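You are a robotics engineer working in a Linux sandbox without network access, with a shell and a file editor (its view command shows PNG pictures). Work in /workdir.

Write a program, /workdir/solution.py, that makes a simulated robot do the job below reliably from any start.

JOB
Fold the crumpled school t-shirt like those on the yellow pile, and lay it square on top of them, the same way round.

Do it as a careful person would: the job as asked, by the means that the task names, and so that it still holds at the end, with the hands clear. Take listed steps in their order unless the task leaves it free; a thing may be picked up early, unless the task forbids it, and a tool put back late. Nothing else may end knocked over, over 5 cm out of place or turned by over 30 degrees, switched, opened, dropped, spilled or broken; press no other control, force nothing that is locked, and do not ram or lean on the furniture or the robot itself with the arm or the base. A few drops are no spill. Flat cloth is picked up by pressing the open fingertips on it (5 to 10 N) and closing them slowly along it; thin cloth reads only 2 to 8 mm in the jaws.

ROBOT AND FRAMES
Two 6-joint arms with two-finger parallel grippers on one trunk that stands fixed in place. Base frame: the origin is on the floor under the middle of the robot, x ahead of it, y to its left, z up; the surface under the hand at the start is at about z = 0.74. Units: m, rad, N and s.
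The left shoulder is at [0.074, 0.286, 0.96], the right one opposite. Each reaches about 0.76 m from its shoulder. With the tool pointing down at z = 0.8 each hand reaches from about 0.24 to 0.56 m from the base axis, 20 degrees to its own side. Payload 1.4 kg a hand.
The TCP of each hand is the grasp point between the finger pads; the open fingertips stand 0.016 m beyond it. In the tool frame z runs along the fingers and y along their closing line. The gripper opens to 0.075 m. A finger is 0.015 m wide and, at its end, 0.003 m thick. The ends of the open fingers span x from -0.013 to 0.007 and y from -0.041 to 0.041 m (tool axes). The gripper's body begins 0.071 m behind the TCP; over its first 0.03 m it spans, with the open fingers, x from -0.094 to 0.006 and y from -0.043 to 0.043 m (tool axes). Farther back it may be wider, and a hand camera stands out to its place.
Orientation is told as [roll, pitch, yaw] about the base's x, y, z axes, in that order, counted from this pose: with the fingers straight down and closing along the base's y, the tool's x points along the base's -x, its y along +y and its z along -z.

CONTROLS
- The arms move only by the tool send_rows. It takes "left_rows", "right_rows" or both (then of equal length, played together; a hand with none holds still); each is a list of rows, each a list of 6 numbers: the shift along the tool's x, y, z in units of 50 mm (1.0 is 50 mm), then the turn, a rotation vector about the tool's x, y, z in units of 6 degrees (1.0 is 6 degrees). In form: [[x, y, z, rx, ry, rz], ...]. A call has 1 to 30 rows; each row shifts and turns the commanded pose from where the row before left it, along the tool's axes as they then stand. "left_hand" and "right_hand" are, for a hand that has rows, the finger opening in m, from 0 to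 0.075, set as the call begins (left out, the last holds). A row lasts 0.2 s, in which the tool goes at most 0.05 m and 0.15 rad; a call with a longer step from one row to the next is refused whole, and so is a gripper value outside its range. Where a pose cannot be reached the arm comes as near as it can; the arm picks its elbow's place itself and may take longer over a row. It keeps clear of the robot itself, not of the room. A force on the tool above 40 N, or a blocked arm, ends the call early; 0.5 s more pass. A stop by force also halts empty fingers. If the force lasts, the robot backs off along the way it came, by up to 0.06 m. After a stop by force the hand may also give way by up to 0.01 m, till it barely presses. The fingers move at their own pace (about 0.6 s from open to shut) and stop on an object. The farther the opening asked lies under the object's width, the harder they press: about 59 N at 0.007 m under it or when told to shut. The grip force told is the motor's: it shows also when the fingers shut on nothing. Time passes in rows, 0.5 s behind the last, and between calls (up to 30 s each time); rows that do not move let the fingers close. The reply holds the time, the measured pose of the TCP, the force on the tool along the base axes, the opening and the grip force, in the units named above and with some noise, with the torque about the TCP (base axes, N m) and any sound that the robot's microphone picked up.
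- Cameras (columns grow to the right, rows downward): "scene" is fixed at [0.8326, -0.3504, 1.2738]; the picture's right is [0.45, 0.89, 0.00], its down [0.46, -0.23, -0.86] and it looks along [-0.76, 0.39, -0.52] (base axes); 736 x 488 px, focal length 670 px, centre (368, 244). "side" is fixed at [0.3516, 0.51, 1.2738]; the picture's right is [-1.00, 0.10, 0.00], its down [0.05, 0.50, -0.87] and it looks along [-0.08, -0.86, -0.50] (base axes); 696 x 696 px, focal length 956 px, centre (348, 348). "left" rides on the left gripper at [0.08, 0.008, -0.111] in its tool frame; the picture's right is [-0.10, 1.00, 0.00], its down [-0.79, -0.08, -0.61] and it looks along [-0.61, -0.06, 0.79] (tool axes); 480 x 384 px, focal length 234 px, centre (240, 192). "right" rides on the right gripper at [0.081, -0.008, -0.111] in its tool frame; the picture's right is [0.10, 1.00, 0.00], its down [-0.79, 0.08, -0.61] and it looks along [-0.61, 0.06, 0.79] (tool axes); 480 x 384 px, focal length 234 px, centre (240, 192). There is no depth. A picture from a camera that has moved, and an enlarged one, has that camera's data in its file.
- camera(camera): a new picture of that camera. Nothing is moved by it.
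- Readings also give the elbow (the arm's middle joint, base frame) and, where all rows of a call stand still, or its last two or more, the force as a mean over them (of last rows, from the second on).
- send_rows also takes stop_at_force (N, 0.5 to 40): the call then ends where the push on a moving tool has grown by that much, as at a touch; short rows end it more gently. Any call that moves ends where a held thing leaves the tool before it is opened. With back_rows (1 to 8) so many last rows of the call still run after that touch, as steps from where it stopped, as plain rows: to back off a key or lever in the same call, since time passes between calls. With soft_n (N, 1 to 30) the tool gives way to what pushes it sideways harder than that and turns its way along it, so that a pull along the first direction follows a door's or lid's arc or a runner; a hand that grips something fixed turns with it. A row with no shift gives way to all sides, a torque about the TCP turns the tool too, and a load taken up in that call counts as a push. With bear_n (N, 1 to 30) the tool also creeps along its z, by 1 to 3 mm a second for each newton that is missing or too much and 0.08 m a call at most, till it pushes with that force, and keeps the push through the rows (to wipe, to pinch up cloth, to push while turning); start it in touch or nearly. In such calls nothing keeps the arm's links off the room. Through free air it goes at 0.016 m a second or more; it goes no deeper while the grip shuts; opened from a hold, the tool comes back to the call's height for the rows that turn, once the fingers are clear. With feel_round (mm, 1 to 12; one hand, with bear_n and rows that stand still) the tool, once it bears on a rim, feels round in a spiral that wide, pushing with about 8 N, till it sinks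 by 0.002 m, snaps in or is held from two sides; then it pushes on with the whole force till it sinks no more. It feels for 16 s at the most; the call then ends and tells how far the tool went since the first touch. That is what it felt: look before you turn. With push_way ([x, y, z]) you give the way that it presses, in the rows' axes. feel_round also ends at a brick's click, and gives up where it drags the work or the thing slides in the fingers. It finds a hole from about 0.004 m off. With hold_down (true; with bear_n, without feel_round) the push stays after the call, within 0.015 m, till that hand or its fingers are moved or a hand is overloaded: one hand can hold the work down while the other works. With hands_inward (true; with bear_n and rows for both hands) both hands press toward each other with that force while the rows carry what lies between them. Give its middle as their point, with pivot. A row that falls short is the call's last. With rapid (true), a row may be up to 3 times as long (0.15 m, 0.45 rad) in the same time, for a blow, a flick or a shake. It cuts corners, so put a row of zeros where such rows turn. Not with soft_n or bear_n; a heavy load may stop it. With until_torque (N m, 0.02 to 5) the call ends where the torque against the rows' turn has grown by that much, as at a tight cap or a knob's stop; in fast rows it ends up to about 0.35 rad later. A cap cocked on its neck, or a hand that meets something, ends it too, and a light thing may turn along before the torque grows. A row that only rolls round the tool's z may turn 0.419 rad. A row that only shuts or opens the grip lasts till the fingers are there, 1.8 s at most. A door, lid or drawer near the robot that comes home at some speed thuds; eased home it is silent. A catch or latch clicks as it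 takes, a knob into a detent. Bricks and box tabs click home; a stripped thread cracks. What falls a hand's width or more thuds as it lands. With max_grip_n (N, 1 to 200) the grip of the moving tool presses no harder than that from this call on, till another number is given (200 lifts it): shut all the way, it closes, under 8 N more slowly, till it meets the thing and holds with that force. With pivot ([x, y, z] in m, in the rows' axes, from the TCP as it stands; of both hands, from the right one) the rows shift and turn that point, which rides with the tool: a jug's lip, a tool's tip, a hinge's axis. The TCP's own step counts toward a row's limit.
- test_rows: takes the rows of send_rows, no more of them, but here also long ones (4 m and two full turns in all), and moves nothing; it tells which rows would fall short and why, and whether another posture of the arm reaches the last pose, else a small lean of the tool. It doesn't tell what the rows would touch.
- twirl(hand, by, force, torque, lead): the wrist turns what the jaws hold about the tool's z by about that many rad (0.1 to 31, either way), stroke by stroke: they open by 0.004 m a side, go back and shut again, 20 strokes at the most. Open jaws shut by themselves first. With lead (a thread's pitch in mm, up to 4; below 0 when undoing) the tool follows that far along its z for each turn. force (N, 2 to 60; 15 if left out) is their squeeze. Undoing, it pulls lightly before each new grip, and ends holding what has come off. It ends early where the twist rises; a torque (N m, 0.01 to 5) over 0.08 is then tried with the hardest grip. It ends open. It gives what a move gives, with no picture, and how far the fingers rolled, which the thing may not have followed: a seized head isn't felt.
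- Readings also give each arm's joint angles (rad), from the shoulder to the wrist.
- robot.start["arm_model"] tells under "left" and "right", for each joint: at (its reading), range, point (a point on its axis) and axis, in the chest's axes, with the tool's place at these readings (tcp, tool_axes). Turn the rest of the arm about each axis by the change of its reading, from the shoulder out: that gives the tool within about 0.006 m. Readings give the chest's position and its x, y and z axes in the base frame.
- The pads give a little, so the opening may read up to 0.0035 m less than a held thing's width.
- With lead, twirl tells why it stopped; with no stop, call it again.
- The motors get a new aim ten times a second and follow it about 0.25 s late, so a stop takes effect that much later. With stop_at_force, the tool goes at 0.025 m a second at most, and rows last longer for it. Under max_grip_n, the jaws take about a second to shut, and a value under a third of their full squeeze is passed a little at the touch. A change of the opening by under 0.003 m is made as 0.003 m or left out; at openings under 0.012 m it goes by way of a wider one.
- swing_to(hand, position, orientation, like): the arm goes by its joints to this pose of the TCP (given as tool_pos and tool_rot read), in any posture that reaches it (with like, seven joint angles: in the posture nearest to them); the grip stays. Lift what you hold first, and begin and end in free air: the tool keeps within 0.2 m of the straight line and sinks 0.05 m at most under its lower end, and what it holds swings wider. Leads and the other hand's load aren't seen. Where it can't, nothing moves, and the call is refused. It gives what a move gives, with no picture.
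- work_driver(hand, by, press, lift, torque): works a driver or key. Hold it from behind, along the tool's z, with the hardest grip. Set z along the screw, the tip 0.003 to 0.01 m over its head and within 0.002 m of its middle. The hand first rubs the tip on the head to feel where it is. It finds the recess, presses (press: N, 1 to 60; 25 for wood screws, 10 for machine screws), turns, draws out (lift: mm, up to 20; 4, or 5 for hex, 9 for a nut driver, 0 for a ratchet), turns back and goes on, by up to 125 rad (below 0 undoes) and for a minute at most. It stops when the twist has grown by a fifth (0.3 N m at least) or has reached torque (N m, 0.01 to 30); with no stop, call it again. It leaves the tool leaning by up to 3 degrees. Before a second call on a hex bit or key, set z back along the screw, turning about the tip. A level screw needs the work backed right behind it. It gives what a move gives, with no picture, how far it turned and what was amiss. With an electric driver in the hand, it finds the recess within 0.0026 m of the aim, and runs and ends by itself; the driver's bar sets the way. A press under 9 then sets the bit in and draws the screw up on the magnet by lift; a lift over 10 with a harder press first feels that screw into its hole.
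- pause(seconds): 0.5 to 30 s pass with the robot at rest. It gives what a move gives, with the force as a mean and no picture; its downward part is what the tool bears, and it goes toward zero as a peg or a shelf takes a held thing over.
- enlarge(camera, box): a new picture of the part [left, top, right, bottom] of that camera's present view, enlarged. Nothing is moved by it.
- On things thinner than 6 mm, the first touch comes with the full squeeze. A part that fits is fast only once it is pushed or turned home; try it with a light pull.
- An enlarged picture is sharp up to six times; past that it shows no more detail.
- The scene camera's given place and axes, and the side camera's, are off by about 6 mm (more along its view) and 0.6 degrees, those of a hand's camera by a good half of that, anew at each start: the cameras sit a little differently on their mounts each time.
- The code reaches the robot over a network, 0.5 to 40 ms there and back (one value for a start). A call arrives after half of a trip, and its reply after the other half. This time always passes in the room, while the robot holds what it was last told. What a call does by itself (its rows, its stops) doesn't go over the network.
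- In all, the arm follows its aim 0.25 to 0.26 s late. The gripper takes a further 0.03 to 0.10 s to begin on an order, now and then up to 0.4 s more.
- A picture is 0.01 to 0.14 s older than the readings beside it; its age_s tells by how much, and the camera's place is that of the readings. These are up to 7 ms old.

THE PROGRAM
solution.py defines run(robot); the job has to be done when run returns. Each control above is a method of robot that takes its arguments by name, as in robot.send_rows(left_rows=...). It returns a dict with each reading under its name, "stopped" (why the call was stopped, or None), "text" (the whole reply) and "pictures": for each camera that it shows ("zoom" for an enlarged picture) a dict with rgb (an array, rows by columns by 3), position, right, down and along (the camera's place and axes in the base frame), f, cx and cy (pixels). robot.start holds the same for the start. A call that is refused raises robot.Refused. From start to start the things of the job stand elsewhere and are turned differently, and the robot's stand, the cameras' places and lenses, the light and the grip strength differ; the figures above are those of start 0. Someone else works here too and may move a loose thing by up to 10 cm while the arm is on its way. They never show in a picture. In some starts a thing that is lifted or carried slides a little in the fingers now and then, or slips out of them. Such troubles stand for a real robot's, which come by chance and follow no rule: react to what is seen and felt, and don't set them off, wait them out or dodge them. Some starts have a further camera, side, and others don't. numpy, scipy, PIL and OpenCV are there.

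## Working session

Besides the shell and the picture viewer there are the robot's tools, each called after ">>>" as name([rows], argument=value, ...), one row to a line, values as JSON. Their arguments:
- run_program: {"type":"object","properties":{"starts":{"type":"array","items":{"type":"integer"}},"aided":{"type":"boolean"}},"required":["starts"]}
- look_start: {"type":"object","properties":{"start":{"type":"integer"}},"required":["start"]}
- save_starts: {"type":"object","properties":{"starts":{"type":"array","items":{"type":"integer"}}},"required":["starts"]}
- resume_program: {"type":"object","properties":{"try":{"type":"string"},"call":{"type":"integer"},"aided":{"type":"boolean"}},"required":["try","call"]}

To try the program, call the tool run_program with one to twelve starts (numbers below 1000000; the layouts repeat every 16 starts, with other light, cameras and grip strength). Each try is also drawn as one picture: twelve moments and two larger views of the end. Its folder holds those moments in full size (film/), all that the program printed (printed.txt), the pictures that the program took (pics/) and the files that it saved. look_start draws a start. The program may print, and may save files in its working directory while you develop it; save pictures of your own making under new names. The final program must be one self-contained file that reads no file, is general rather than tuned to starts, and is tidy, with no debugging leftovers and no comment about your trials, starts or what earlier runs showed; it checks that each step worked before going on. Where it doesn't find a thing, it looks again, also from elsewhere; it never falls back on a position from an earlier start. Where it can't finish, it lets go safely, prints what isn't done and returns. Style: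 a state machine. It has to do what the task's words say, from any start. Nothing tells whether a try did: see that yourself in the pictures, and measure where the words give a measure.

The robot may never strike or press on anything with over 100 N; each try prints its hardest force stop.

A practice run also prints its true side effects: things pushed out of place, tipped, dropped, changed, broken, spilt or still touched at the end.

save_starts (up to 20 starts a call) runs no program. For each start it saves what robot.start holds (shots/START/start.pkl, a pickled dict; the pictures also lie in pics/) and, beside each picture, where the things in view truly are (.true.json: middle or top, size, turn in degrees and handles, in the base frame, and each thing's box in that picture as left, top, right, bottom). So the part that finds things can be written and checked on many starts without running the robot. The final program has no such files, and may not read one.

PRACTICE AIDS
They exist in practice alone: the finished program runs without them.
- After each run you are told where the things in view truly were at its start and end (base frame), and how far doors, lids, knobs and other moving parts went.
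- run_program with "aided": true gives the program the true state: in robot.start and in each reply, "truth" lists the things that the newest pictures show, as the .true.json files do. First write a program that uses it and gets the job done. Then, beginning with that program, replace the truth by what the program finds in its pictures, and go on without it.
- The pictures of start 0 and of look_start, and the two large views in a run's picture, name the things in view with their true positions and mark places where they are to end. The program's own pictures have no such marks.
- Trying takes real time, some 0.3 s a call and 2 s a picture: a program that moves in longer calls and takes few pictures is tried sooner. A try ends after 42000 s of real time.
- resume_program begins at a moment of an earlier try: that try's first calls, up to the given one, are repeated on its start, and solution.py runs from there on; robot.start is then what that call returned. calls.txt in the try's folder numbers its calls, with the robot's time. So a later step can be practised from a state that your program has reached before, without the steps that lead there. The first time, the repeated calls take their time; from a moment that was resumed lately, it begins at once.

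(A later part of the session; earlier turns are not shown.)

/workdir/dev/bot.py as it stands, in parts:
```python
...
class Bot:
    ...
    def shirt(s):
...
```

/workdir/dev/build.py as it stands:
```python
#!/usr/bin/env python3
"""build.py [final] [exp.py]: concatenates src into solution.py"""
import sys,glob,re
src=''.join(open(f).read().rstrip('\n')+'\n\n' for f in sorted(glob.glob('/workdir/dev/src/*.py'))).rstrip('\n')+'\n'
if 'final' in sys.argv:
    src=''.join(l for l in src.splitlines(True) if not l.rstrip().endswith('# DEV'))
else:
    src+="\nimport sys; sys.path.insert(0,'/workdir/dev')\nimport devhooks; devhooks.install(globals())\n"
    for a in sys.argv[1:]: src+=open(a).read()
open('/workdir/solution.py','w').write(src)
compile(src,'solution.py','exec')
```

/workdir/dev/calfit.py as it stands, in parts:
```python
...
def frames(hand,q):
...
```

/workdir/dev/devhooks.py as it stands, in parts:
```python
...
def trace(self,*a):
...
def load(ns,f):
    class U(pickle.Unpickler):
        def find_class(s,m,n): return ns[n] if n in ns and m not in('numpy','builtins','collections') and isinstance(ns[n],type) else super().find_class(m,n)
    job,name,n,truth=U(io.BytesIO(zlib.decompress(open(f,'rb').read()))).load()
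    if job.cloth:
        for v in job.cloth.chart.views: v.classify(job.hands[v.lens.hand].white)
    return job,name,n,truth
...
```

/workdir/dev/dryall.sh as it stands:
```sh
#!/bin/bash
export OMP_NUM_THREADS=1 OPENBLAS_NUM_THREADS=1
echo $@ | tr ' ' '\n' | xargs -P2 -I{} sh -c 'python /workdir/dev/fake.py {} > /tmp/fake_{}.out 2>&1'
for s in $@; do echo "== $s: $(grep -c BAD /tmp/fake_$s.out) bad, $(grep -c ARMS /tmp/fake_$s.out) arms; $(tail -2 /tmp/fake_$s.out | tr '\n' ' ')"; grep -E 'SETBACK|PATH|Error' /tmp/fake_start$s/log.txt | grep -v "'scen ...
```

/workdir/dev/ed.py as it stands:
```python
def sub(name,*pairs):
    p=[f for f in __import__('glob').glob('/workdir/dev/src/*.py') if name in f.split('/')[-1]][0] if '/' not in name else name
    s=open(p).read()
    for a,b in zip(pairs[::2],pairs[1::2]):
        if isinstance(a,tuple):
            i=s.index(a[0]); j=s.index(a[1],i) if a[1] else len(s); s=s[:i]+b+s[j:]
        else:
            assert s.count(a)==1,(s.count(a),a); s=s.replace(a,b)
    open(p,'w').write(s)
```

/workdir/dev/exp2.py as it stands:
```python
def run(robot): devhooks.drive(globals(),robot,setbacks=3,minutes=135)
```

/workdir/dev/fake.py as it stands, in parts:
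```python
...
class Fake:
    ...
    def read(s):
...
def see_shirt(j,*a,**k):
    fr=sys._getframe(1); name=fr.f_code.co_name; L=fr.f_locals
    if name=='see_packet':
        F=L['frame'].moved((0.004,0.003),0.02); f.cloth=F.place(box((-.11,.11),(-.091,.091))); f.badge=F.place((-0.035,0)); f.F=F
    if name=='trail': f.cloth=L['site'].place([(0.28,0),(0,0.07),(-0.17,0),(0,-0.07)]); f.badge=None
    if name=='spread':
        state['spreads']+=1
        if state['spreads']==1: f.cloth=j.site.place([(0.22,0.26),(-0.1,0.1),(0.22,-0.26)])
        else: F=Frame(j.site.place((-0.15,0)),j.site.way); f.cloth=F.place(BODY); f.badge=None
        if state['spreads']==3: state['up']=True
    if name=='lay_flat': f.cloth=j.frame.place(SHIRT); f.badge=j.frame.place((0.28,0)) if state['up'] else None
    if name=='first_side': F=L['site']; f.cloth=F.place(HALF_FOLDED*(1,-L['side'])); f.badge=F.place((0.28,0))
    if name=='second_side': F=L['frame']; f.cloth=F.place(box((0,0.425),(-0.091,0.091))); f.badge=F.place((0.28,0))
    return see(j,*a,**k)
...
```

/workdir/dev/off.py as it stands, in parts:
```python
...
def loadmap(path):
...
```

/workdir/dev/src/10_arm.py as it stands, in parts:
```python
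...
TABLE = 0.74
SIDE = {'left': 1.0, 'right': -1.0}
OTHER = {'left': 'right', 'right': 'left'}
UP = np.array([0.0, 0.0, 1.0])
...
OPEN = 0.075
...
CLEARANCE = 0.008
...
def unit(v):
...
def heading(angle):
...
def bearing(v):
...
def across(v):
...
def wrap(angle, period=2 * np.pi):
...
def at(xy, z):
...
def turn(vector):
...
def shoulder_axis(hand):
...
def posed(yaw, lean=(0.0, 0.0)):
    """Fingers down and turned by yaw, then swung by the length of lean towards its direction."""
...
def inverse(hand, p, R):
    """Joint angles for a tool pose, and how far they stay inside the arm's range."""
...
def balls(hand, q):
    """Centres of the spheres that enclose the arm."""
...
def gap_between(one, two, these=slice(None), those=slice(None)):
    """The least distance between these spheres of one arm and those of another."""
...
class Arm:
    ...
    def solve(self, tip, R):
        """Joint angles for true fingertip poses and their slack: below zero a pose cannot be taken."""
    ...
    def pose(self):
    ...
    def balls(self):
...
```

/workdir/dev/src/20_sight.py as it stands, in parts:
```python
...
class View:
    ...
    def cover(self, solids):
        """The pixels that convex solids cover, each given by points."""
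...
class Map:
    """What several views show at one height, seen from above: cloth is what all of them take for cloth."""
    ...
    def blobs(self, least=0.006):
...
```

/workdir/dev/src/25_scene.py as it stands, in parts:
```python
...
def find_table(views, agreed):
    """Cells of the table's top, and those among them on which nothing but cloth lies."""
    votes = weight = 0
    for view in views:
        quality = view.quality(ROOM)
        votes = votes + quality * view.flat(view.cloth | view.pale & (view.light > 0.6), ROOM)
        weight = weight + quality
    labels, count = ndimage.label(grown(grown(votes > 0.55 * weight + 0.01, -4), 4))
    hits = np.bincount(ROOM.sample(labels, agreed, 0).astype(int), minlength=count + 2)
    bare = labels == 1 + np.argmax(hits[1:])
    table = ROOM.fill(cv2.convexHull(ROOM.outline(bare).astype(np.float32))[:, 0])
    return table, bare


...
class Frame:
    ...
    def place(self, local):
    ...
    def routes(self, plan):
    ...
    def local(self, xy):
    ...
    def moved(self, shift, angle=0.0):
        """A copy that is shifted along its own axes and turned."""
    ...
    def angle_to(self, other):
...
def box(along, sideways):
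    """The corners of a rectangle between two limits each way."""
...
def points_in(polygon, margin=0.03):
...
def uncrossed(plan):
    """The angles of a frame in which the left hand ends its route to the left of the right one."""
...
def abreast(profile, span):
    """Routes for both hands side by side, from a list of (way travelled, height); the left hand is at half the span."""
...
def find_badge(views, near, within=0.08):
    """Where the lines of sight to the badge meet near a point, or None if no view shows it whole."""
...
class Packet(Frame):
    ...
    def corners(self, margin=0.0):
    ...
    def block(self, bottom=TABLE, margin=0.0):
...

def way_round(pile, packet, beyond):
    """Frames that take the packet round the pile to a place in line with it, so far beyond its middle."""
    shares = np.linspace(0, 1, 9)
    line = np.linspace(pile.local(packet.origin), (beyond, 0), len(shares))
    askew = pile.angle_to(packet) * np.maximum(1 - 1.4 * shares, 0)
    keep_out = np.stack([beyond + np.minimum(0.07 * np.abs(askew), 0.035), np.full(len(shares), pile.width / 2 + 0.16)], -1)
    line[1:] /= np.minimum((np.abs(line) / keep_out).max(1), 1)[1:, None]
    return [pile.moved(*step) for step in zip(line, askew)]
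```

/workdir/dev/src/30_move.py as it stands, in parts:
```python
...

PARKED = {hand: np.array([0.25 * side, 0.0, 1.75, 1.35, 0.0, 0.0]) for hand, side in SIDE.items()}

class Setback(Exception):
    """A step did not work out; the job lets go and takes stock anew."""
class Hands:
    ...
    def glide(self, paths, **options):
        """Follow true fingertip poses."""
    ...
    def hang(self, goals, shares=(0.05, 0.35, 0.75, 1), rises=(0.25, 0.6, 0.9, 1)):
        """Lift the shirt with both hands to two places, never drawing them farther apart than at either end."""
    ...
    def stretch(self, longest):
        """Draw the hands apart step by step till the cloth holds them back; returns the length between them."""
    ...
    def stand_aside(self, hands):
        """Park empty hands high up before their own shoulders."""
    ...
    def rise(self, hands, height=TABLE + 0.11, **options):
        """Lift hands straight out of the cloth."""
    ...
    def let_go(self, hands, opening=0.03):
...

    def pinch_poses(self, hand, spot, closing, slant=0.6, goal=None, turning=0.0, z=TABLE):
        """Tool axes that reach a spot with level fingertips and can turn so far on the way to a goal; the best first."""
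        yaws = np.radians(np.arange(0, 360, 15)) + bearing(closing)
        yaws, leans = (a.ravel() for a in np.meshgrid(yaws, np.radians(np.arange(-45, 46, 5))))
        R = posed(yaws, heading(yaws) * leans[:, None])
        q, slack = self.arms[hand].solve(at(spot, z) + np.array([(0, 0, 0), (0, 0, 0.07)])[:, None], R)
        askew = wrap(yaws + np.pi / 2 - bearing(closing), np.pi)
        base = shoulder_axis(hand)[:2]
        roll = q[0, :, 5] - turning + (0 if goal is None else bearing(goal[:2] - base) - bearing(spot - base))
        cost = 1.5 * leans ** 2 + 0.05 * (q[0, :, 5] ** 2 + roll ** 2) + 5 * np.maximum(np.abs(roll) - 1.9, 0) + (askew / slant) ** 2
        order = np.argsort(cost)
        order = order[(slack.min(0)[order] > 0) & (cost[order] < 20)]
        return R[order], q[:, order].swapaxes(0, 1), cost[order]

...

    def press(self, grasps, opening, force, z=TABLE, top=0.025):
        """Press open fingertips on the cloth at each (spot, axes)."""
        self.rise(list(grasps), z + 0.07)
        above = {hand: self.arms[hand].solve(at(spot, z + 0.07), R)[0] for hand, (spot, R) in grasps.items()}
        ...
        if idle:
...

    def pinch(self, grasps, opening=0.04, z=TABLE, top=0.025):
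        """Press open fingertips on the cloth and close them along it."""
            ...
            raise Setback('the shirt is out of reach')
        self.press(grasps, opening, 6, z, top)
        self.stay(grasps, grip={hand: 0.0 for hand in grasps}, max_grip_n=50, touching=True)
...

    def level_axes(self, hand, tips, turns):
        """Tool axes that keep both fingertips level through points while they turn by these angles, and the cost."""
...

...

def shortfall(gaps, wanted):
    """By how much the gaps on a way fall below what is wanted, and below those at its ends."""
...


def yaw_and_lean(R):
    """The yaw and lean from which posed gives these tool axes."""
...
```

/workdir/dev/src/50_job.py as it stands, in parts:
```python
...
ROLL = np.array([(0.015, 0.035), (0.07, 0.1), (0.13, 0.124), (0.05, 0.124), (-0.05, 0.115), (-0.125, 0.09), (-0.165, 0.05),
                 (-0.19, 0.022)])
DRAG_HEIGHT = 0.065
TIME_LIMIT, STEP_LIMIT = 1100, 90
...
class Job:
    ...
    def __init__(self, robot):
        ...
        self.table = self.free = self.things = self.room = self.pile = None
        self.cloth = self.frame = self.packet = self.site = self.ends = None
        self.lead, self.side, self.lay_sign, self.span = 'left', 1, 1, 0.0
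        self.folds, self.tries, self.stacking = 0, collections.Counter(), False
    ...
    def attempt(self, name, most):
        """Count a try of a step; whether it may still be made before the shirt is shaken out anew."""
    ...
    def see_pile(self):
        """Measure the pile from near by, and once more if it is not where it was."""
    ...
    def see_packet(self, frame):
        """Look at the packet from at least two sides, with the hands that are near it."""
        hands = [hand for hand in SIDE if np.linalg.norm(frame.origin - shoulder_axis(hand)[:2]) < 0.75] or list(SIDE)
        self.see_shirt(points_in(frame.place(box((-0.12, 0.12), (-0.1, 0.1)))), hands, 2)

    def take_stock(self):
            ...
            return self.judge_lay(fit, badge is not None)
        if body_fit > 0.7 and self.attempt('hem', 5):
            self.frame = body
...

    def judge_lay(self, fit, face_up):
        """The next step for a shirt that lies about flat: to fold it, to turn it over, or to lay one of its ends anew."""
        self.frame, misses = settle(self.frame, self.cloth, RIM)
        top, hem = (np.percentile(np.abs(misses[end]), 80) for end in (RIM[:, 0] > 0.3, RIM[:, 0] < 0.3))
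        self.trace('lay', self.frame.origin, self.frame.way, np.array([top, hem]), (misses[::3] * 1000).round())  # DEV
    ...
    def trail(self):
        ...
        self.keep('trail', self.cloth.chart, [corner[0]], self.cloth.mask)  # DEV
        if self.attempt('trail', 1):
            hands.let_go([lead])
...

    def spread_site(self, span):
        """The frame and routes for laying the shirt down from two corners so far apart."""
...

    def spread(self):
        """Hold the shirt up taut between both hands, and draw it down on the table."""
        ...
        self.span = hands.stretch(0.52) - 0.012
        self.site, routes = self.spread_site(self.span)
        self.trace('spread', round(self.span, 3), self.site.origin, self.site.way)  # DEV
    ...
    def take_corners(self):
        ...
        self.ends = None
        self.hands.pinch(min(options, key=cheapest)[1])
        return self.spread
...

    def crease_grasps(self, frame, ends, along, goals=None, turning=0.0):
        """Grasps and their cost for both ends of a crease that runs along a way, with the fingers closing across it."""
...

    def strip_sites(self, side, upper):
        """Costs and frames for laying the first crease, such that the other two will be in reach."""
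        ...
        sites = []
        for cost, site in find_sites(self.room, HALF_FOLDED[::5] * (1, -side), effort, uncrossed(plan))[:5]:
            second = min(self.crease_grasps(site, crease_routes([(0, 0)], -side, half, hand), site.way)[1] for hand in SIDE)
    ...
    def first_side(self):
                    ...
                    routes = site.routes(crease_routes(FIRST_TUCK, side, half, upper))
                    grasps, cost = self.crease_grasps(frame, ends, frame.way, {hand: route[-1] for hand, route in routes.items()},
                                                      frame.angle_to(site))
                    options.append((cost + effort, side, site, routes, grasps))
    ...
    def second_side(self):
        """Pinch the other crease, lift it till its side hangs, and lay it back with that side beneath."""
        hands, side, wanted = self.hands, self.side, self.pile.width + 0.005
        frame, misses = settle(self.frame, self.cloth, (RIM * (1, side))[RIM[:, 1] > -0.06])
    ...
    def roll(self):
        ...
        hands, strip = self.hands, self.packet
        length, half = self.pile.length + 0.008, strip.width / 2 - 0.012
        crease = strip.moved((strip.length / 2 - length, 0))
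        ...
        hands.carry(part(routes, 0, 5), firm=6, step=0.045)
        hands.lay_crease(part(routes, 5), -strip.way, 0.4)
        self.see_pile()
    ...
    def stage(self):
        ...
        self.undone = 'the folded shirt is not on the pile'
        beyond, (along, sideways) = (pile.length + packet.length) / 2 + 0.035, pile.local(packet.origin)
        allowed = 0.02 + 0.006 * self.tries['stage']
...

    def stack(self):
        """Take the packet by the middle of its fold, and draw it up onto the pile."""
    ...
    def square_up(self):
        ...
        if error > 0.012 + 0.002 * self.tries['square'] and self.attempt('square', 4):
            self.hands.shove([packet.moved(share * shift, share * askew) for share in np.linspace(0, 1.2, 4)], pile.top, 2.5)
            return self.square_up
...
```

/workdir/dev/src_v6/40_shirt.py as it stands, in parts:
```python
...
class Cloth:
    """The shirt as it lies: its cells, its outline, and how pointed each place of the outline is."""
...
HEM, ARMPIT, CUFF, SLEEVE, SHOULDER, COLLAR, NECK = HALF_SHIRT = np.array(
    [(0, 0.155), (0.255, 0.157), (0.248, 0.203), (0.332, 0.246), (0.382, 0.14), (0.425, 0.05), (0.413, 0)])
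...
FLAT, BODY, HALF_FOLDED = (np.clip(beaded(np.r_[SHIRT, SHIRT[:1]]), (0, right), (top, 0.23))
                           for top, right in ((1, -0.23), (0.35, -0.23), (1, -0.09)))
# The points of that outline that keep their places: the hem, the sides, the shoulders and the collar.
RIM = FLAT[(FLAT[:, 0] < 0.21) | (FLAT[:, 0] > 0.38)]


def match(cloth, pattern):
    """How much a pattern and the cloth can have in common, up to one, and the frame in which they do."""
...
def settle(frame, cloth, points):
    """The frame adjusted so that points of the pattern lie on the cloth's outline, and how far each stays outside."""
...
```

```bash
cd /workdir; cat > dev/stockfeat.py <<'EOF'
__name__='x'
exec(open('/workdir/dev/off.py').read())
rows=[]
for f in sorted(glob.glob(f'/workdir/runs/{sys.argv[1]}_start*/m*_stock.pkl')):
    V,g,t=loadmap(f)
    if t['lies_open']<0.5: continue
    ch=Map(V,g); c=np.array(t['own_corners'])[:,:2]; m=min(ch.blobs(),key=lambda m:np.linalg.norm(g.xy[m].mean(0)-c.mean(0))); cl=Cloth(ch,m)
    fit,fr=match(cl,FLAT); bf,b=match(cl,BODY)
    if fit>max(bf,0.8): continue
    b2,ms=settle(b,cl,RIM[RIM[:,0]<0.21]); hem=b2.place([HEM,HEM*(1,-1)])
    err=min(np.linalg.norm(hem-c[o],axis=1).max() for o in([0,1],[1,0]))
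    rows.append((err,f.split('start')[1][:-10],bf,np.percentile(np.abs(ms),80),np.percentile(np.abs(ms),95),cl.area))
for r in sorted(rows): print('%.3f %-9s B%.2f p80 %.3f p95 %.3f A%.3f'%r)
EOF
OMP_NUM_THREADS=1 python dev/stockfeat.py 026
```

```text
0.005 7/m0062   B0.80 p80 0.004 p95 0.008 A0.101
0.005 6/m0182   B0.83 p80 0.003 p95 0.004 A0.106
0.006 2/m0061   B0.88 p80 0.004 p95 0.005 A0.112
0.006 0/m0064   B0.84 p80 0.004 p95 0.007 A0.109
0.006 8/m0064   B0.86 p80 0.003 p95 0.004 A0.108
0.007 2/m0086   B0.82 p80 0.005 p95 0.006 A0.105
0.009 10/m0152  B0.81 p80 0.005 p95 0.007 A0.103
0.009 15/m0061  B0.83 p80 0.004 p95 0.005 A0.105
0.009 1/m0171   B0.91 p80 0.005 p95 0.006 A0.115
0.018 11/m0107  B0.81 p80 0.003 p95 0.004 A0.104
0.035 3/m0264   B0.67 p80 0.024 p95 0.045 A0.083
0.050 9/m0100   B0.72 p80 0.047 p95 0.049 A0.107
0.056 1/m0245   B0.73 p80 0.029 p95 0.038 A0.105
0.056 11/m0212  B0.68 p80 0.029 p95 0.043 A0.086
0.066 1/m0138   B0.62 p80 0.044 p95 0.063 A0.078
0.082 9/m0089   B0.73 p80 0.031 p95 0.037 A0.089
0.096 9/m0280   B0.66 p80 0.039 p95 0.055 A0.093
0.104 6/m0099   B0.69 p80 0.070 p95 0.090 A0.091
0.107 6/m0117   B0.68 p80 0.069 p95 0.091 A0.089
0.255 6/m0164   B0.66 p80 0.021 p95 0.043 A0.086
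0.290 3/m0215   B0.67 p80 0.027 p95 0.064 A0.085
0.303 9/m0073   B0.62 p80 0.031 p95 0.048 A0.079
0.309 9/m0229   B0.57 p80 0.031 p95 0.073 A0.075
0.327 10/m0134  B0.68 p80 0.023 p95 0.051 A0.092
0.340 3/m0105   B0.65 p80 0.027 p95 0.041 A0.080
0.357 3/m0196   B0.63 p80 0.027 p95 0.062 A0.077
0.360 9/m0111   B0.77 p80 0.019 p95 0.028 A0.102
0.363 9/m0269   B0.74 p80 0.029 p95 0.042 A0.101
0.365 11/m0201  B0.77 p80 0.028 p95 0.049 A0.107
0.367 1/m0127   B0.72 p80 0.028 p95 0.043 A0.098
0.367 1/m0234   B0.71 p80 0.025 p95 0.044 A0.098
0.412 6/m0147   B0.66 p80 0.027 p95 0.055 A0.096
0.444 10/m0098  B0.70 p80 0.029 p95 0.045 A0.097
0.450 10/m0081  B0.70 p80 0.029 p95 0.048 A0.099
```

```bash
cd /workdir; python - <<'EOF'
import sys; sys.path.insert(0,'/workdir/dev')
from ed import sub
sub('30_move',
("    def pinch_poses(","    def press("),
'''    def pinch_poses(self, hand, spot, closing, slant, goal, turning, onwards):
        """Tool axes that reach a spot with level fingertips, their joint angles and costs; the best first.

        The tool is to turn by so much on its way to a goal, or else to go onwards by a list of (shift, tilt).
        """
        yaws = np.radians(np.arange(0, 360, 15)) + bearing(closing)
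        yaws, leans = (a.ravel() for a in np.meshgrid(yaws, np.radians(np.arange(-45, 46, 5))))
        R = posed(yaws, heading(yaws) * leans[:, None])
        cost = 1.5 * leans ** 2 + (wrap(yaws + np.pi / 2 - bearing(closing), np.pi) / slant) ** 2
        useful = (cost < 20) & (inverse(hand, at(spot, TABLE + 0.05), R)[1] > -0.3)
        R, cost = R[useful], cost[useful]
        shifts, tilts = map(np.array, zip((0 * UP, (0, 0)), (0.07 * UP, (0, 0)), *onwards))
        q, slack = self.arms[hand].solve(at(spot, TABLE) + shifts, turn(at(-across(tilts), 0.0)) @ R[:, None])
        base = shoulder_axis(hand)[:2]
        roll = q[:, 0, 5] - turning + (0 if goal is None else bearing(goal[:2] - base) - bearing(spot - base))
        cost += 0.05 * (q[:, 0, 5] ** 2 + roll ** 2) + 5 * np.maximum(np.abs(roll) - 1.9, 0) - 4 * np.clip(slack, -0.5, 0).sum(1)
        order = np.argsort(cost)
        order = order[slack[order, :2].min(1) > 0][:40]
        return R[order], q[order], cost[order]

    def choose(self, grips, slant=0.6, goals=None, turning=0.0, onwards=()):
        """The best (spot, tool axes) for one or both hands at their (spot, way inwards), and the cost."""
        axes, joints, costs = zip(*(self.pinch_poses(hand, spot, across(inward), slant, goals and goals[hand], turning, onwards)
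                                    for hand, (spot, inward) in grips.items()))
        total = costs[0]
        if len(grips) > 1:
            one, two = grips
            gaps = gap_between(balls(one, joints[0][:, None]), balls(two, joints[1][None]))
            total = costs[0][:, None] + costs[1] + 60 * np.maximum(0.03 - gaps.min(-1), 0)
            total[gaps[..., :2].min(-1) < CLEARANCE] = np.inf
        if not np.isfinite(total).any():
            return None, np.inf
        picks = np.unravel_index(total.argmin(), total.shape)
        return {hand: (grips[hand][0], own[pick]) for hand, own, pick in zip(grips, axes, picks)}, total.min()

''',
"def pinch(self, grasps, opening=0.04, z=TABLE, top=0.025):","def pinch(self, grasps, opening=0.04, top=0.025):",
"self.press(grasps, opening, 6, z, top)","self.press(grasps, opening, 6, TABLE, top)",
("    def level_axes(","def shortfall("),
'''    def level_axes(self, hand, tips, turns, left):
        """Tool axes that keep both fingertips level through as many points as they can, turning so; and their cost.

        It costs what is given in left to stop at a point.
        """
        yaws, leans = np.radians(np.arange(0, 360, 10))[:, None, None] + turns[:, None], np.radians(np.arange(-48, 49, 4))
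        R = posed(yaws + 0 * leans, heading(yaws) * leans[:, None])
        q, slack = self.arms[hand].solve(tips[:, None], R)
        slack[:, 0] = np.minimum(slack[:, 0], self.arms[hand].solve(tips[0] + 0.06 * UP, R[:, 0])[1])
        costs = np.where(slack > 0, 0.5 * leans ** 2 + 0.03 * q[..., 5] ** 2 + 2 * np.maximum(0.1 - slack, 0), np.inf)
        totals = np.maximum.accumulate(costs.min(2), 1) + left
        yaw, last = np.unravel_index(totals.argmin(), totals.shape)
        return R[yaw, np.arange(len(tips)), costs[yaw].argmin(1)][:last + 1], totals.min()

    def shove(self, frames, z, force):
        """Press one open hand on the packet and slide it through frames; returns the last that the hand gets to."""
        turns, options = np.unwrap([frames[0].angle_to(frame) for frame in frames]), []
        left = np.linalg.norm([frames[-1].origin - frame.origin for frame in frames], axis=1) + 0.1 * np.abs(turns[-1] - turns)
        shift = frames[0].local(frames[-1].origin)
        lever = -GYRATION ** 2 * turns[-1] * across(shift) / (shift @ shift + 1e-5)
        for hand, offset in itertools.product(SIDE, (0, 0.02, 0.04, 0.06)):
            hold = np.clip(lever + offset * unit(frames[-1].local(shoulder_axis(hand))), (-0.065, -0.042), (0.05, 0.042))
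            tips = at([frame.place(hold) for frame in frames], z)
            stops = 10 * left + (left > 0) + 2 * (left > 0.8 * left[0]) + offset * (3 + 60 * (left[0] - left))
            axes, cost = self.level_axes(hand, tips, turns, stops)
            options.append((cost, hand, tips[:len(axes)], axes))
        cost, hand, tips, axes = min(options, key=cheapest)
        self.trace('shove', hand, round(cost, 2), len(tips), len(frames), np.r_[yaw_and_lean(axes[0])], np.r_[yaw_and_lean(axes[-1])], 'hold', frames[0].local(tips[0]), tips[-1], round(turns[-1], 2), shift)  # DEV
        if len(tips) < 2:
            raise Setback('the folded shirt is out of reach')
        self.press({hand: (tips[0, :2], axes[0])}, OPEN, force, z, 0.035)
        sunk = self.arms[hand].pose[0][2] - z
        self.glide({hand: (tips[1:] + sunk * UP, axes[1:])}, step=0.03, swing=0.12, bear_n=force, touching=True)
        self.rise([hand], z + 0.11, firm=2)
        return frames[len(tips) - 1]


''',
"PARKED = {","# The radius of gyration of the folded shirt.\nGYRATION = 0.08\nPARKED = {")
sub('25_scene',
("def way_round(",None),
'''def beyond(shift, angle):
    """A shift and a turn, each made longer by the slack that soft cloth takes up before it follows."""
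    return shift + unit(shift) * min(np.linalg.norm(shift), 0.008), angle + np.clip(angle, -0.08, 0.08)


def way_round(pile, packet, distance):
    """Frames that take the packet round the pile to a place in line with it, at a distance from its middle."""
    shares, start, askew = np.linspace(0, 1, 13), pile.local(packet.origin), pile.angle_to(packet)
    shift, angle = beyond((distance, 0) - start, -askew)
    line, angles = start + shares[:, None] * shift, askew + angle * np.minimum(1.4 * shares, 1)
    keep_out = np.stack([distance + np.minimum(0.07 * np.abs(angles), 0.035), np.full(len(shares), pile.width / 2 + 0.16)], -1)
    line[1:] /= np.minimum((np.abs(line) / keep_out).max(1), 1)[1:, None]
    return [pile.moved(*step) for step in zip(line, angles)]
''')
sub('40_shirt',"RIM = FLAT[(FLAT[:, 0] < 0.21) | (FLAT[:, 0] > 0.38)]\n","RIM = FLAT[(FLAT[:, 0] < 0.21) | (FLAT[:, 0] > 0.38)]\nLOWER = RIM[:, 0] < 0.3\n")
sub('50_job',
"        self.see_shirt(points_in(frame.place(box((-0.12, 0.12), (-0.1, 0.1)))), hands, 2)\n",
"""        self.see_shirt(points_in(frame.place(box((-0.12, 0.12), (-0.1, 0.1)))), hands, 2)
""",
("        if body_fit > 0.7 and","    def judge_lay"),
"""        self.frame, misses = settle(body, cloth, RIM[LOWER])
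        if body_fit > 0.7 and np.percentile(np.abs(misses), 80) < 0.011 and self.attempt('hem', 5):
            return self.take_hem
        return self.take_corners if self.ends and body_fit > 0.5 and self.attempt('corners', 3) else self.take_tip

""",
"for end in (RIM[:, 0] > 0.3, RIM[:, 0] < 0.3))","for end in (~LOWER, LOWER))",
("        if self.attempt('trail', 1):","    def spread_site"),
'''        self.tries['trail'] += 1
        if self.tries['trail'] % 3 == 1:
            hands.let_go([lead])
            hands.pinch(hands.choose({lead: corner})[0])
            return self.trail
        hands.pinch(hands.choose({OTHER[lead]: corner})[0])
        return self.try_span

    def try_span(self):
        """Hold the shirt up taut: if the hands are not far apart they have no opposite corners, and one lets go."""
        if self.hold_taut() > 0.41 or self.tries['trail'] > 5:
            return self.lay_down
        self.hands.let_go([OTHER[self.lead]], OPEN)
        self.hands.stand_aside([OTHER[self.lead]])
        return self.trail

''',
("    def spread(self):","        self.site, routes = self.spread_site"),
'''    def hold_taut(self):
        """Lift the shirt with both hands and draw them apart; returns the length of cloth between them."""
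        hands = self.hands
        apart = np.clip(np.linalg.norm(hands['left'].tip - hands['right'].tip), 0.25, 0.43)
        hands.hang({hand: route[0] for hand, route in
                    self.spread_site(0.48)[0].routes(abreast([(-0.17, 0.48)], self.lay_sign * apart)).items()})
        self.span = hands.stretch(0.52) - 0.012
        self.trace('taut', round(self.span, 3))  # DEV
        return self.span

    def spread(self):
        """Hold the shirt up taut by two corners."""
        self.hold_taut()
        return self.lay_down

    def lay_down(self):
        """Draw the shirt down on the table from both hands, with its lowest part trailing."""
        hands = self.hands
''',
"        self.ends = None\n        self.hands.pinch(min(options","        self.hands.pinch(min(options",
("    def crease_grasps(","    def strip_sites"),
'''    def crease_grasps(self, frame, ends, along, **plans):
        """Grasps and their cost for both ends of a crease that runs along a way, with the fingers closing across it."""
        return self.hands.choose({hand: (frame.place(end[0, :2]), along) for hand, end in ends.items()}, 0.25, **plans)

    def middle_crease(self, frame, along, half):
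        """The better grasps for rolling the crease across a strip, their cost, and the side that the left hand has."""
        onwards = [(at(ROLL[index, 0] * frame.way, ROLL[index, 1]), tilt * frame.way) for index, tilt in ((2, 0), (-1, ROLL_TILT))]
        return min((self.crease_grasps(frame, abreast([(along, 0)], 2 * half * side), across(frame.way), onwards=onwards) + (side,)
                    for side in (1, -1)), key=lambda option: option[1])

''',
"DRAG_HEIGHT = 0.065","ROLL_TILT, DRAG_HEIGHT = 0.4, 0.065",
"-strip.way, 0.4)","-strip.way, ROLL_TILT)",
"""frame.way, {hand: route[-1] for hand, route in routes.items()},
                                                      frame.angle_to(site))""","""frame.way, turning=frame.angle_to(site),
                                                      goals={hand: route[-1] for hand, route in routes.items()})""",
"effort, uncrossed(plan))[:5]:","effort, uncrossed(plan))[:7]:",
"wanted = self.hands, self.side, self.pile.width + 0.005","wanted = self.hands, self.side, self.pile.width - 0.002",
"half = self.pile.length + 0.008, strip.width / 2 - 0.012","half = self.pile.length + 0.008, strip.width / 2 - 0.012 - 0.004 * (self.tries['roll'] - 1)",
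("        beyond, (along, sideways) =","    def stack("),
'''        badge = at(pile.place(pile.badge), pile.top)
        seen = find_badge(self.cloth.chart.views, badge, 0.12)
        if seen is not None and np.linalg.norm((seen - badge)[:2]) > 0.025:
            self.see_pile()
            pile = self.pile
        distance, (along, sideways) = (pile.length + packet.length) / 2 + 0.028, pile.local(packet.origin)
        allowed = 0.012 + 0.005 * self.tries['stage']
        if abs(sideways) < allowed and abs(pile.angle_to(packet)) < 6 * allowed and -0.025 < along - distance < 0.05:
            return self.stack if self.attempt('stack', 3) else None
        if not self.attempt('stage', 7):
            return None
        self.see_packet(self.hands.shove(way_round(pile, packet, distance), TABLE, 7))
        return self.take_stock

''',
"self.hands.shove([packet.moved(share * shift, share * askew) for share in np.linspace(0, 1.2, 4)], pile.top, 2.5)",
"""shift, askew = beyond(shift, askew)
            self.hands.shove([packet.moved(share * shift, share * askew) for share in np.linspace(0, 1, 4)], pile.top + 0.006, 3.5)""")
sub('50_job',"""        for view in views:
            view.clear &= ~view.cover([self.pile.block(TABLE, 0.008)])
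""","""        self.views, views = views, list(map(copy.copy, views))
        for view in views:
            view.clear = view.clear & ~view.cover([self.pile.block(TABLE, 0.008)])
""","find_badge(self.cloth.chart.views, badge, 0.12)","find_badge(self.views, badge, 0.12)",
"self.cloth = self.frame = self.packet = self.site = self.ends = None","self.views = self.cloth = self.frame = self.packet = self.site = self.ends = None")
sub('/workdir/dev/devhooks.py',"for v in job.cloth.chart.views: v.classify","for v in job.cloth.chart.views+list(getattr(job,'views',[])): v.classify")
sub('/workdir/dev/fake.py',"if name=='spread':","if name=='lay_down':")
EOF
python dev/build.py dev/exp2.py; time dev/dryall.sh 0 1 9 10 3 5; for s in 0 1 9 10 3 5; do grep -E "\] (first|roll|shove|stack|lay site|travel)" /tmp/fake_start$s/log.txt | sed 's/np.float64//g; s/array//g' | cut -c1-210 | head -9; grep -E "BAD|ARMS" /tmp/fake_$s.out | head -4; done
```

```text
== 0: 0 bad, 0 arms; None None robot time 230 cpu 36 
PATH survey take_tip start_afresh trail trail try_span lay_down take_corners spread lay_down take_hem lay_flat first_side second_side roll stage stage stack square_up square_up square_up
== 1: 7 bad, 1 arms; None None robot time 241 cpu 37 
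PATH survey take_tip start_afresh trail trail try_span lay_down take_corners spread lay_down take_hem lay_flat first_side second_side roll stage stage stack square_up square_up square_up
== 9: 0 bad, 1 arms; None None robot time 221 cpu 34 
PATH survey take_tip start_afresh trail trail try_span lay_down take_corners spread lay_down take_hem lay_flat first_side second_side roll stage stage stack square_up square_up
== 10: 0 bad, 0 arms; recover the shirt is not folded robot time 84 cpu 32 
[30 20s 9] SETBACK survey no pile is in sight
[61 41s 16] SETBACK survey no pile is in sight
[92 62s 24] SETBACK survey no pile is in sight
[123 84s 32] SETBACK survey no pile is in sight
PATH survey ! recover survey ! recover survey ! recover survey !
== 3: 2 bad, 3 arms; None None robot time 244 cpu 62 
PATH survey take_tip start_afresh trail trail try_span lay_down take_corners spread lay_down take_hem lay_flat first_side second_side roll stage stage stage stack square_up square_up
== 5: 5 bad, 1 arms; None None robot time 227 cpu 56 
PATH survey take_tip start_afresh trail trail try_span lay_down take_corners spread lay_down take_hem lay_flat first_side second_side roll stage stage stack square_up square_up
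[78 98s 17] lay site [ 0.255 -0.055] [0.985 0.174] 0.11
[85 113s 23] first [((11.7), 1, ([ 0.45, -0.19]), 110), ((10.1), 1, ([ 0.42 , -0.145]), 100), ((12.7), 1, ([0.27, 0.11]), -20), ((15.3), 1, ([0.585, 0.08 ]), -140), ((16.5), -1, ([0.45 , 0.185]), -110), ((14.9)
[96 134s 25] first truth [[0.505, -0.04500000000000004, 0.74], [0.49787473442727104, 0.04596308979505842, 0.74], [0.40666358622424736, 0.03498270113514852, 0.74], [0.3433762341637442, 0.02059353233481416, 0.74]
[107 147s 27] roll 4.36 [('left', ([0.461, 0.072]), ([ 0.201, -0.086, -0.017])), ('right', ([0.306, 0.04 ]), ([0.201, 0.257, 0.052]))]
[124 170s 30] shove right 0.09 13 13 [1.571 0.    0.   ] [-0.368  0.391 -0.151] hold [ 0.004 -0.024] [ 0.603 -0.506  0.74 ] -1.94 [-0.499 -0.086]
[133 184s 32] stack right 0.11 [-1.641  0.     0.   ] [ 0.499 -0.471] [ 0.256 -0.462]
[147 203s 33] stacked truth [[0.505, -0.04500000000000004, 0.74], [0.49787473442727104, 0.04596308979505842, 0.74], [0.40666358622424736, 0.03498270113514852, 0.74], [0.3433762341637442, 0.02059353233481416, 0.
[147 203s 34] shove right 0.0 4 4 [-0.524  0.     0.   ] [-0.594  0.     0.   ] hold [-0.001 -0.017] [ 0.343 -0.482  0.786] -0.07 [-0.026  0.001]
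[158 215s 35] stacked truth [[0.505, -0.04500000000000004, 0.74], [0.49787473442727104, 0.04596308979505842, 0.74], [0.40666358622424736, 0.03498270113514852, 0.74], [0.3433762341637442, 0.02059353233481416, 0.
[88 105s 20] lay site [ 0.225 -0.22 ] [1. 0.] 0.38
[98 120s 23] first [((9.4), 1, ([0.27 , 0.035]), -20), ((10.6), 1, ([0.3 , 0.17]), -50)]
[109 138s 25] first truth [[0.505, -0.295, 0.74], [0.49787473442727104, -0.20403691020494152, 0.74], [0.40666358622424736, -0.21501729886485144, 0.74], [0.3433762341637442, -0.2294064676651858, 0.74]] [0.375019
[120 153s 27] roll 2.95 [('left', ([0.487, 0.041]), ([-1.902, -0.085, -0.248])), ('right', ([ 0.436, -0.107]), ([1.239, 0.142, 0.413]))]
[137 181s 30] shove right 0.44 13 13 [-1.222 -0.024  0.066] [-0.819  0.572 -0.612] hold [-0.003 -0.002] [ 0.601 -0.72   0.74 ] 0.4 [ 0.417 -0.616]
[146 198s 32] stack right 0.76 [-1.501  0.049 -0.696] [ 0.5   -0.721] [ 0.257 -0.716]
[160 215s 33] stacked truth [[0.505, -0.295, 0.74], [0.49787473442727104, -0.20403691020494152, 0.74], [0.40666358622424736, -0.21501729886485144, 0.74], [0.3433762341637442, -0.2294064676651858, 0.74]] [0.3750
[160 215s 34] shove right 0.04 4 4 [-0.873  0.18  -0.214] [-0.873  0.135 -0.16 ] hold [0. 0.] [ 0.347 -0.729  0.787] 0.0 [-0.025 -0.015]
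[171 227s 35] stacked truth [[0.505, -0.295, 0.74], [0.49787473442727104, -0.20403691020494152, 0.74], [0.40666358622424736, -0.21501729886485144, 0.74], [0.3433762341637442, -0.2294064676651858, 0.74]] [0.3750
BAD 164.6 right [ 0.249 -0.054  0.776] [ 0.95  0.28  2.47 -0.08 -0.06 -0.02] 0.276 -0.009
BAD 164.6 right [ 0.249 -0.053  0.776] [ 0.94  0.29  2.44 -0.02 -0.07  0.11] 0.31 -0.009
BAD 164.6 right [ 0.248 -0.052  0.777] [ 0.93  0.3   2.41  0.03 -0.07  0.24] 0.342 -0.009
BAD 164.6 right [ 0.248 -0.051  0.778] [ 0.91  0.31  2.38  0.08 -0.07  0.37] 0.373 -0.009
[87 107s 19] lay site [0.24  0.185] [1. 0.] 0.28
[94 121s 22] first [((13.4), -1, ([0.585, 0.035]), 140), ((13.4), -1, ([0.585, 0.005]), 130)]
[105 141s 23] first truth [[0.45499999999999996, 0.305, 0.74], [0.44787473442727105, 0.39596308979505845, 0.74], [0.3566635862242474, 0.38498270113514854, 0.74], [0.2933762341637442, 0.3705935323348142, 0.74]] 
[116 155s 25] roll 2.64 [('left', ([0.515, 0.212]), ([ 0.689, -0.067, -0.056])), ('right', ([0.393, 0.111]), ([0.689, 0.471, 0.389]))]
[133 177s 29] shove left 0.35 13 13 [1.047 0.209 0.363] [-1.267  0.23  -0.733] hold [-0.026 -0.042] [ 0.526 -0.159  0.74 ] -2.31 [-0.209  0.093]
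[141 190s 31] stack right 0.06 [1.518 0.    0.   ] [ 0.453 -0.11 ] [ 0.208 -0.114]
[155 207s 33] stacked truth [[0.45499999999999996, 0.305, 0.74], [0.44787473442727105, 0.39596308979505845, 0.74], [0.3566635862242474, 0.38498270113514854, 0.74], [0.2933762341637442, 0.3705935323348142, 0.74]
[155 207s 33] shove right 0.0 4 4 [0.698 0.    0.   ] [0.698 0.    0.   ] hold [0. 0.] [ 0.299 -0.105  0.785] 0.0 [-0.023  0.012]
[166 219s 35] stacked truth [[0.45499999999999996, 0.305, 0.74], [0.44787473442727105, 0.39596308979505845, 0.74], [0.3566635862242474, 0.38498270113514854, 0.74], [0.2933762341637442, 0.3705935323348142, 0.74]
ARMS 164.0 0.003
[92 110s 31] lay site [ 0.225 -0.235] [1. 0.] 0.49
[102 125s 37] first [((10.7), 1, ([0.285, 0.095]), -40), ((11.1), 1, ([0.3 , 0.11]), -50)]
[116 144s 41] first truth [[0.45499999999999996, -0.295, 0.74], [0.44787473442727105, -0.20403691020494152, 0.74], [0.3566635862242474, -0.21501729886485144, 0.74], [0.2933762341637442, -0.2294064676651858, 0.7
[130 158s 45] roll 3.06 [('left', ([0.489, 0.027]), ([-2.269,  0.   ,  0.   ])), ('right', ([ 0.388, -0.093]), ([0.873, 0.337, 0.401]))]
[147 183s 51] shove right 1.82 12 13 [-1.222 -0.024  0.066] [-0.461  0.5   -0.248] hold [-0.004 -0.005] [ 0.554 -0.67   0.74 ] 0.76 [ 0.622 -0.452]
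[156 200s 54] shove right 0.29 13 13 [-0.524  0.544 -0.314] [-0.663  0.605 -0.473] hold [ 0.012 -0.001] [ 0.568 -0.734  0.74 ] -0.14 [-0.007 -0.071]
[165 211s 57] stack right 0.46 [-1.684 -0.059 -0.52 ] [ 0.455 -0.716] [ 0.208 -0.712]
[179 229s 59] stacked truth [[0.45499999999999996, -0.295, 0.74], [0.44787473442727105, -0.20403691020494152, 0.74], [0.3566635862242474, -0.21501729886485144, 0.74], [0.2933762341637442, -0.2294064676651858, 0
[179 229s 60] shove right 0.02 4 4 [-1.047  0.105 -0.181] [-1.082  0.033 -0.062] hold [-0.001 -0.009] [ 0.296 -0.723  0.786] -0.04 [-0.023  0.004]
BAD 166.8 right [0.237 0.027 0.778] [ 1.16  0.81  1.54  0.85 -0.19  0.03] 0.688 -0.006
ARMS 166.8 -0.007
BAD 169.3 right [0.237 0.027 0.778] [ 1.16  0.81  1.54  0.85 -0.19  0.03] 0.688 -0.006
ARMS 169.3 -0.001
[85 107s 30] lay site [ 0.24 -0.16] [1. 0.] 0.26
[92 119s 36] first [((13.5), 1, ([ 0.45 , -0.205]), 110), ((18.7), 1, ([ 0.54, -0.19]), 130), ((8.3), 1, ([0.285, 0.08 ]), -20), ((9.8), 1, ([0.315, 0.11 ]), -30)]
[106 139s 40] first truth [[0.555, -0.24500000000000005, 0.74], [0.5478747344272711, -0.1540369102049416, 0.74], [0.4566635862242474, -0.1650172988648515, 0.74], [0.39337623416374423, -0.17940646766518586, 0.74
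[117 153s 43] roll 2.65 [('left', ([0.5  , 0.087]), ([-1.894, -0.083, -0.248])), ('right', ([ 0.45 , -0.063]), ([1.248, 0.138, 0.414]))]
[134 179s 48] shove right 1.45 13 13 [-1.222 -0.072  0.197] [-0.836  0.561 -0.622] hold [-0.018  0.01 ] [ 0.636 -0.657  0.74 ] 0.39 [ 0.43  -0.612]
[143 196s 51] stack right 0.85 [-1.213  0.214 -0.572] [ 0.552 -0.672] [ 0.308 -0.67 ]
[157 213s 54] stacked truth [[0.555, -0.24500000000000005, 0.74], [0.5478747344272711, -0.1540369102049416, 0.74], [0.4566635862242474, -0.1650172988648515, 0.74], [0.39337623416374423, -0.17940646766518586, 0.
[157 213s 54] shove right 0.02 4 4 [-0.873  0.135 -0.16 ] [-0.873  0.09  -0.107] hold [0. 0.] [ 0.399 -0.676  0.786] 0.0 [-0.025 -0.013]
[168 225s 57] stacked truth [[0.555, -0.24500000000000005, 0.74], [0.5478747344272711, -0.1540369102049416, 0.74], [0.4566635862242474, -0.1650172988648515, 0.74], [0.39337623416374423, -0.17940646766518586, 0.
BAD 164.5 right [ 0.25  -0.006  0.785] [0.98 0.42 2.16 0.22 0.01 0.14] 0.59 -0.009
BAD 164.5 right [ 0.249 -0.005  0.786] [0.96 0.42 2.16 0.21 0.01 0.27] 0.585 -0.009
BAD 164.5 right [ 0.248 -0.004  0.786] [0.95 0.41 2.17 0.21 0.02 0.39] 0.576 -0.009
BAD 164.5 right [ 0.247 -0.004  0.787] [0.93 0.4  2.19 0.2  0.02 0.52] 0.564 -0.009
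real	2m14.414s
user	4m8.983s
sys	0m12.443s
```

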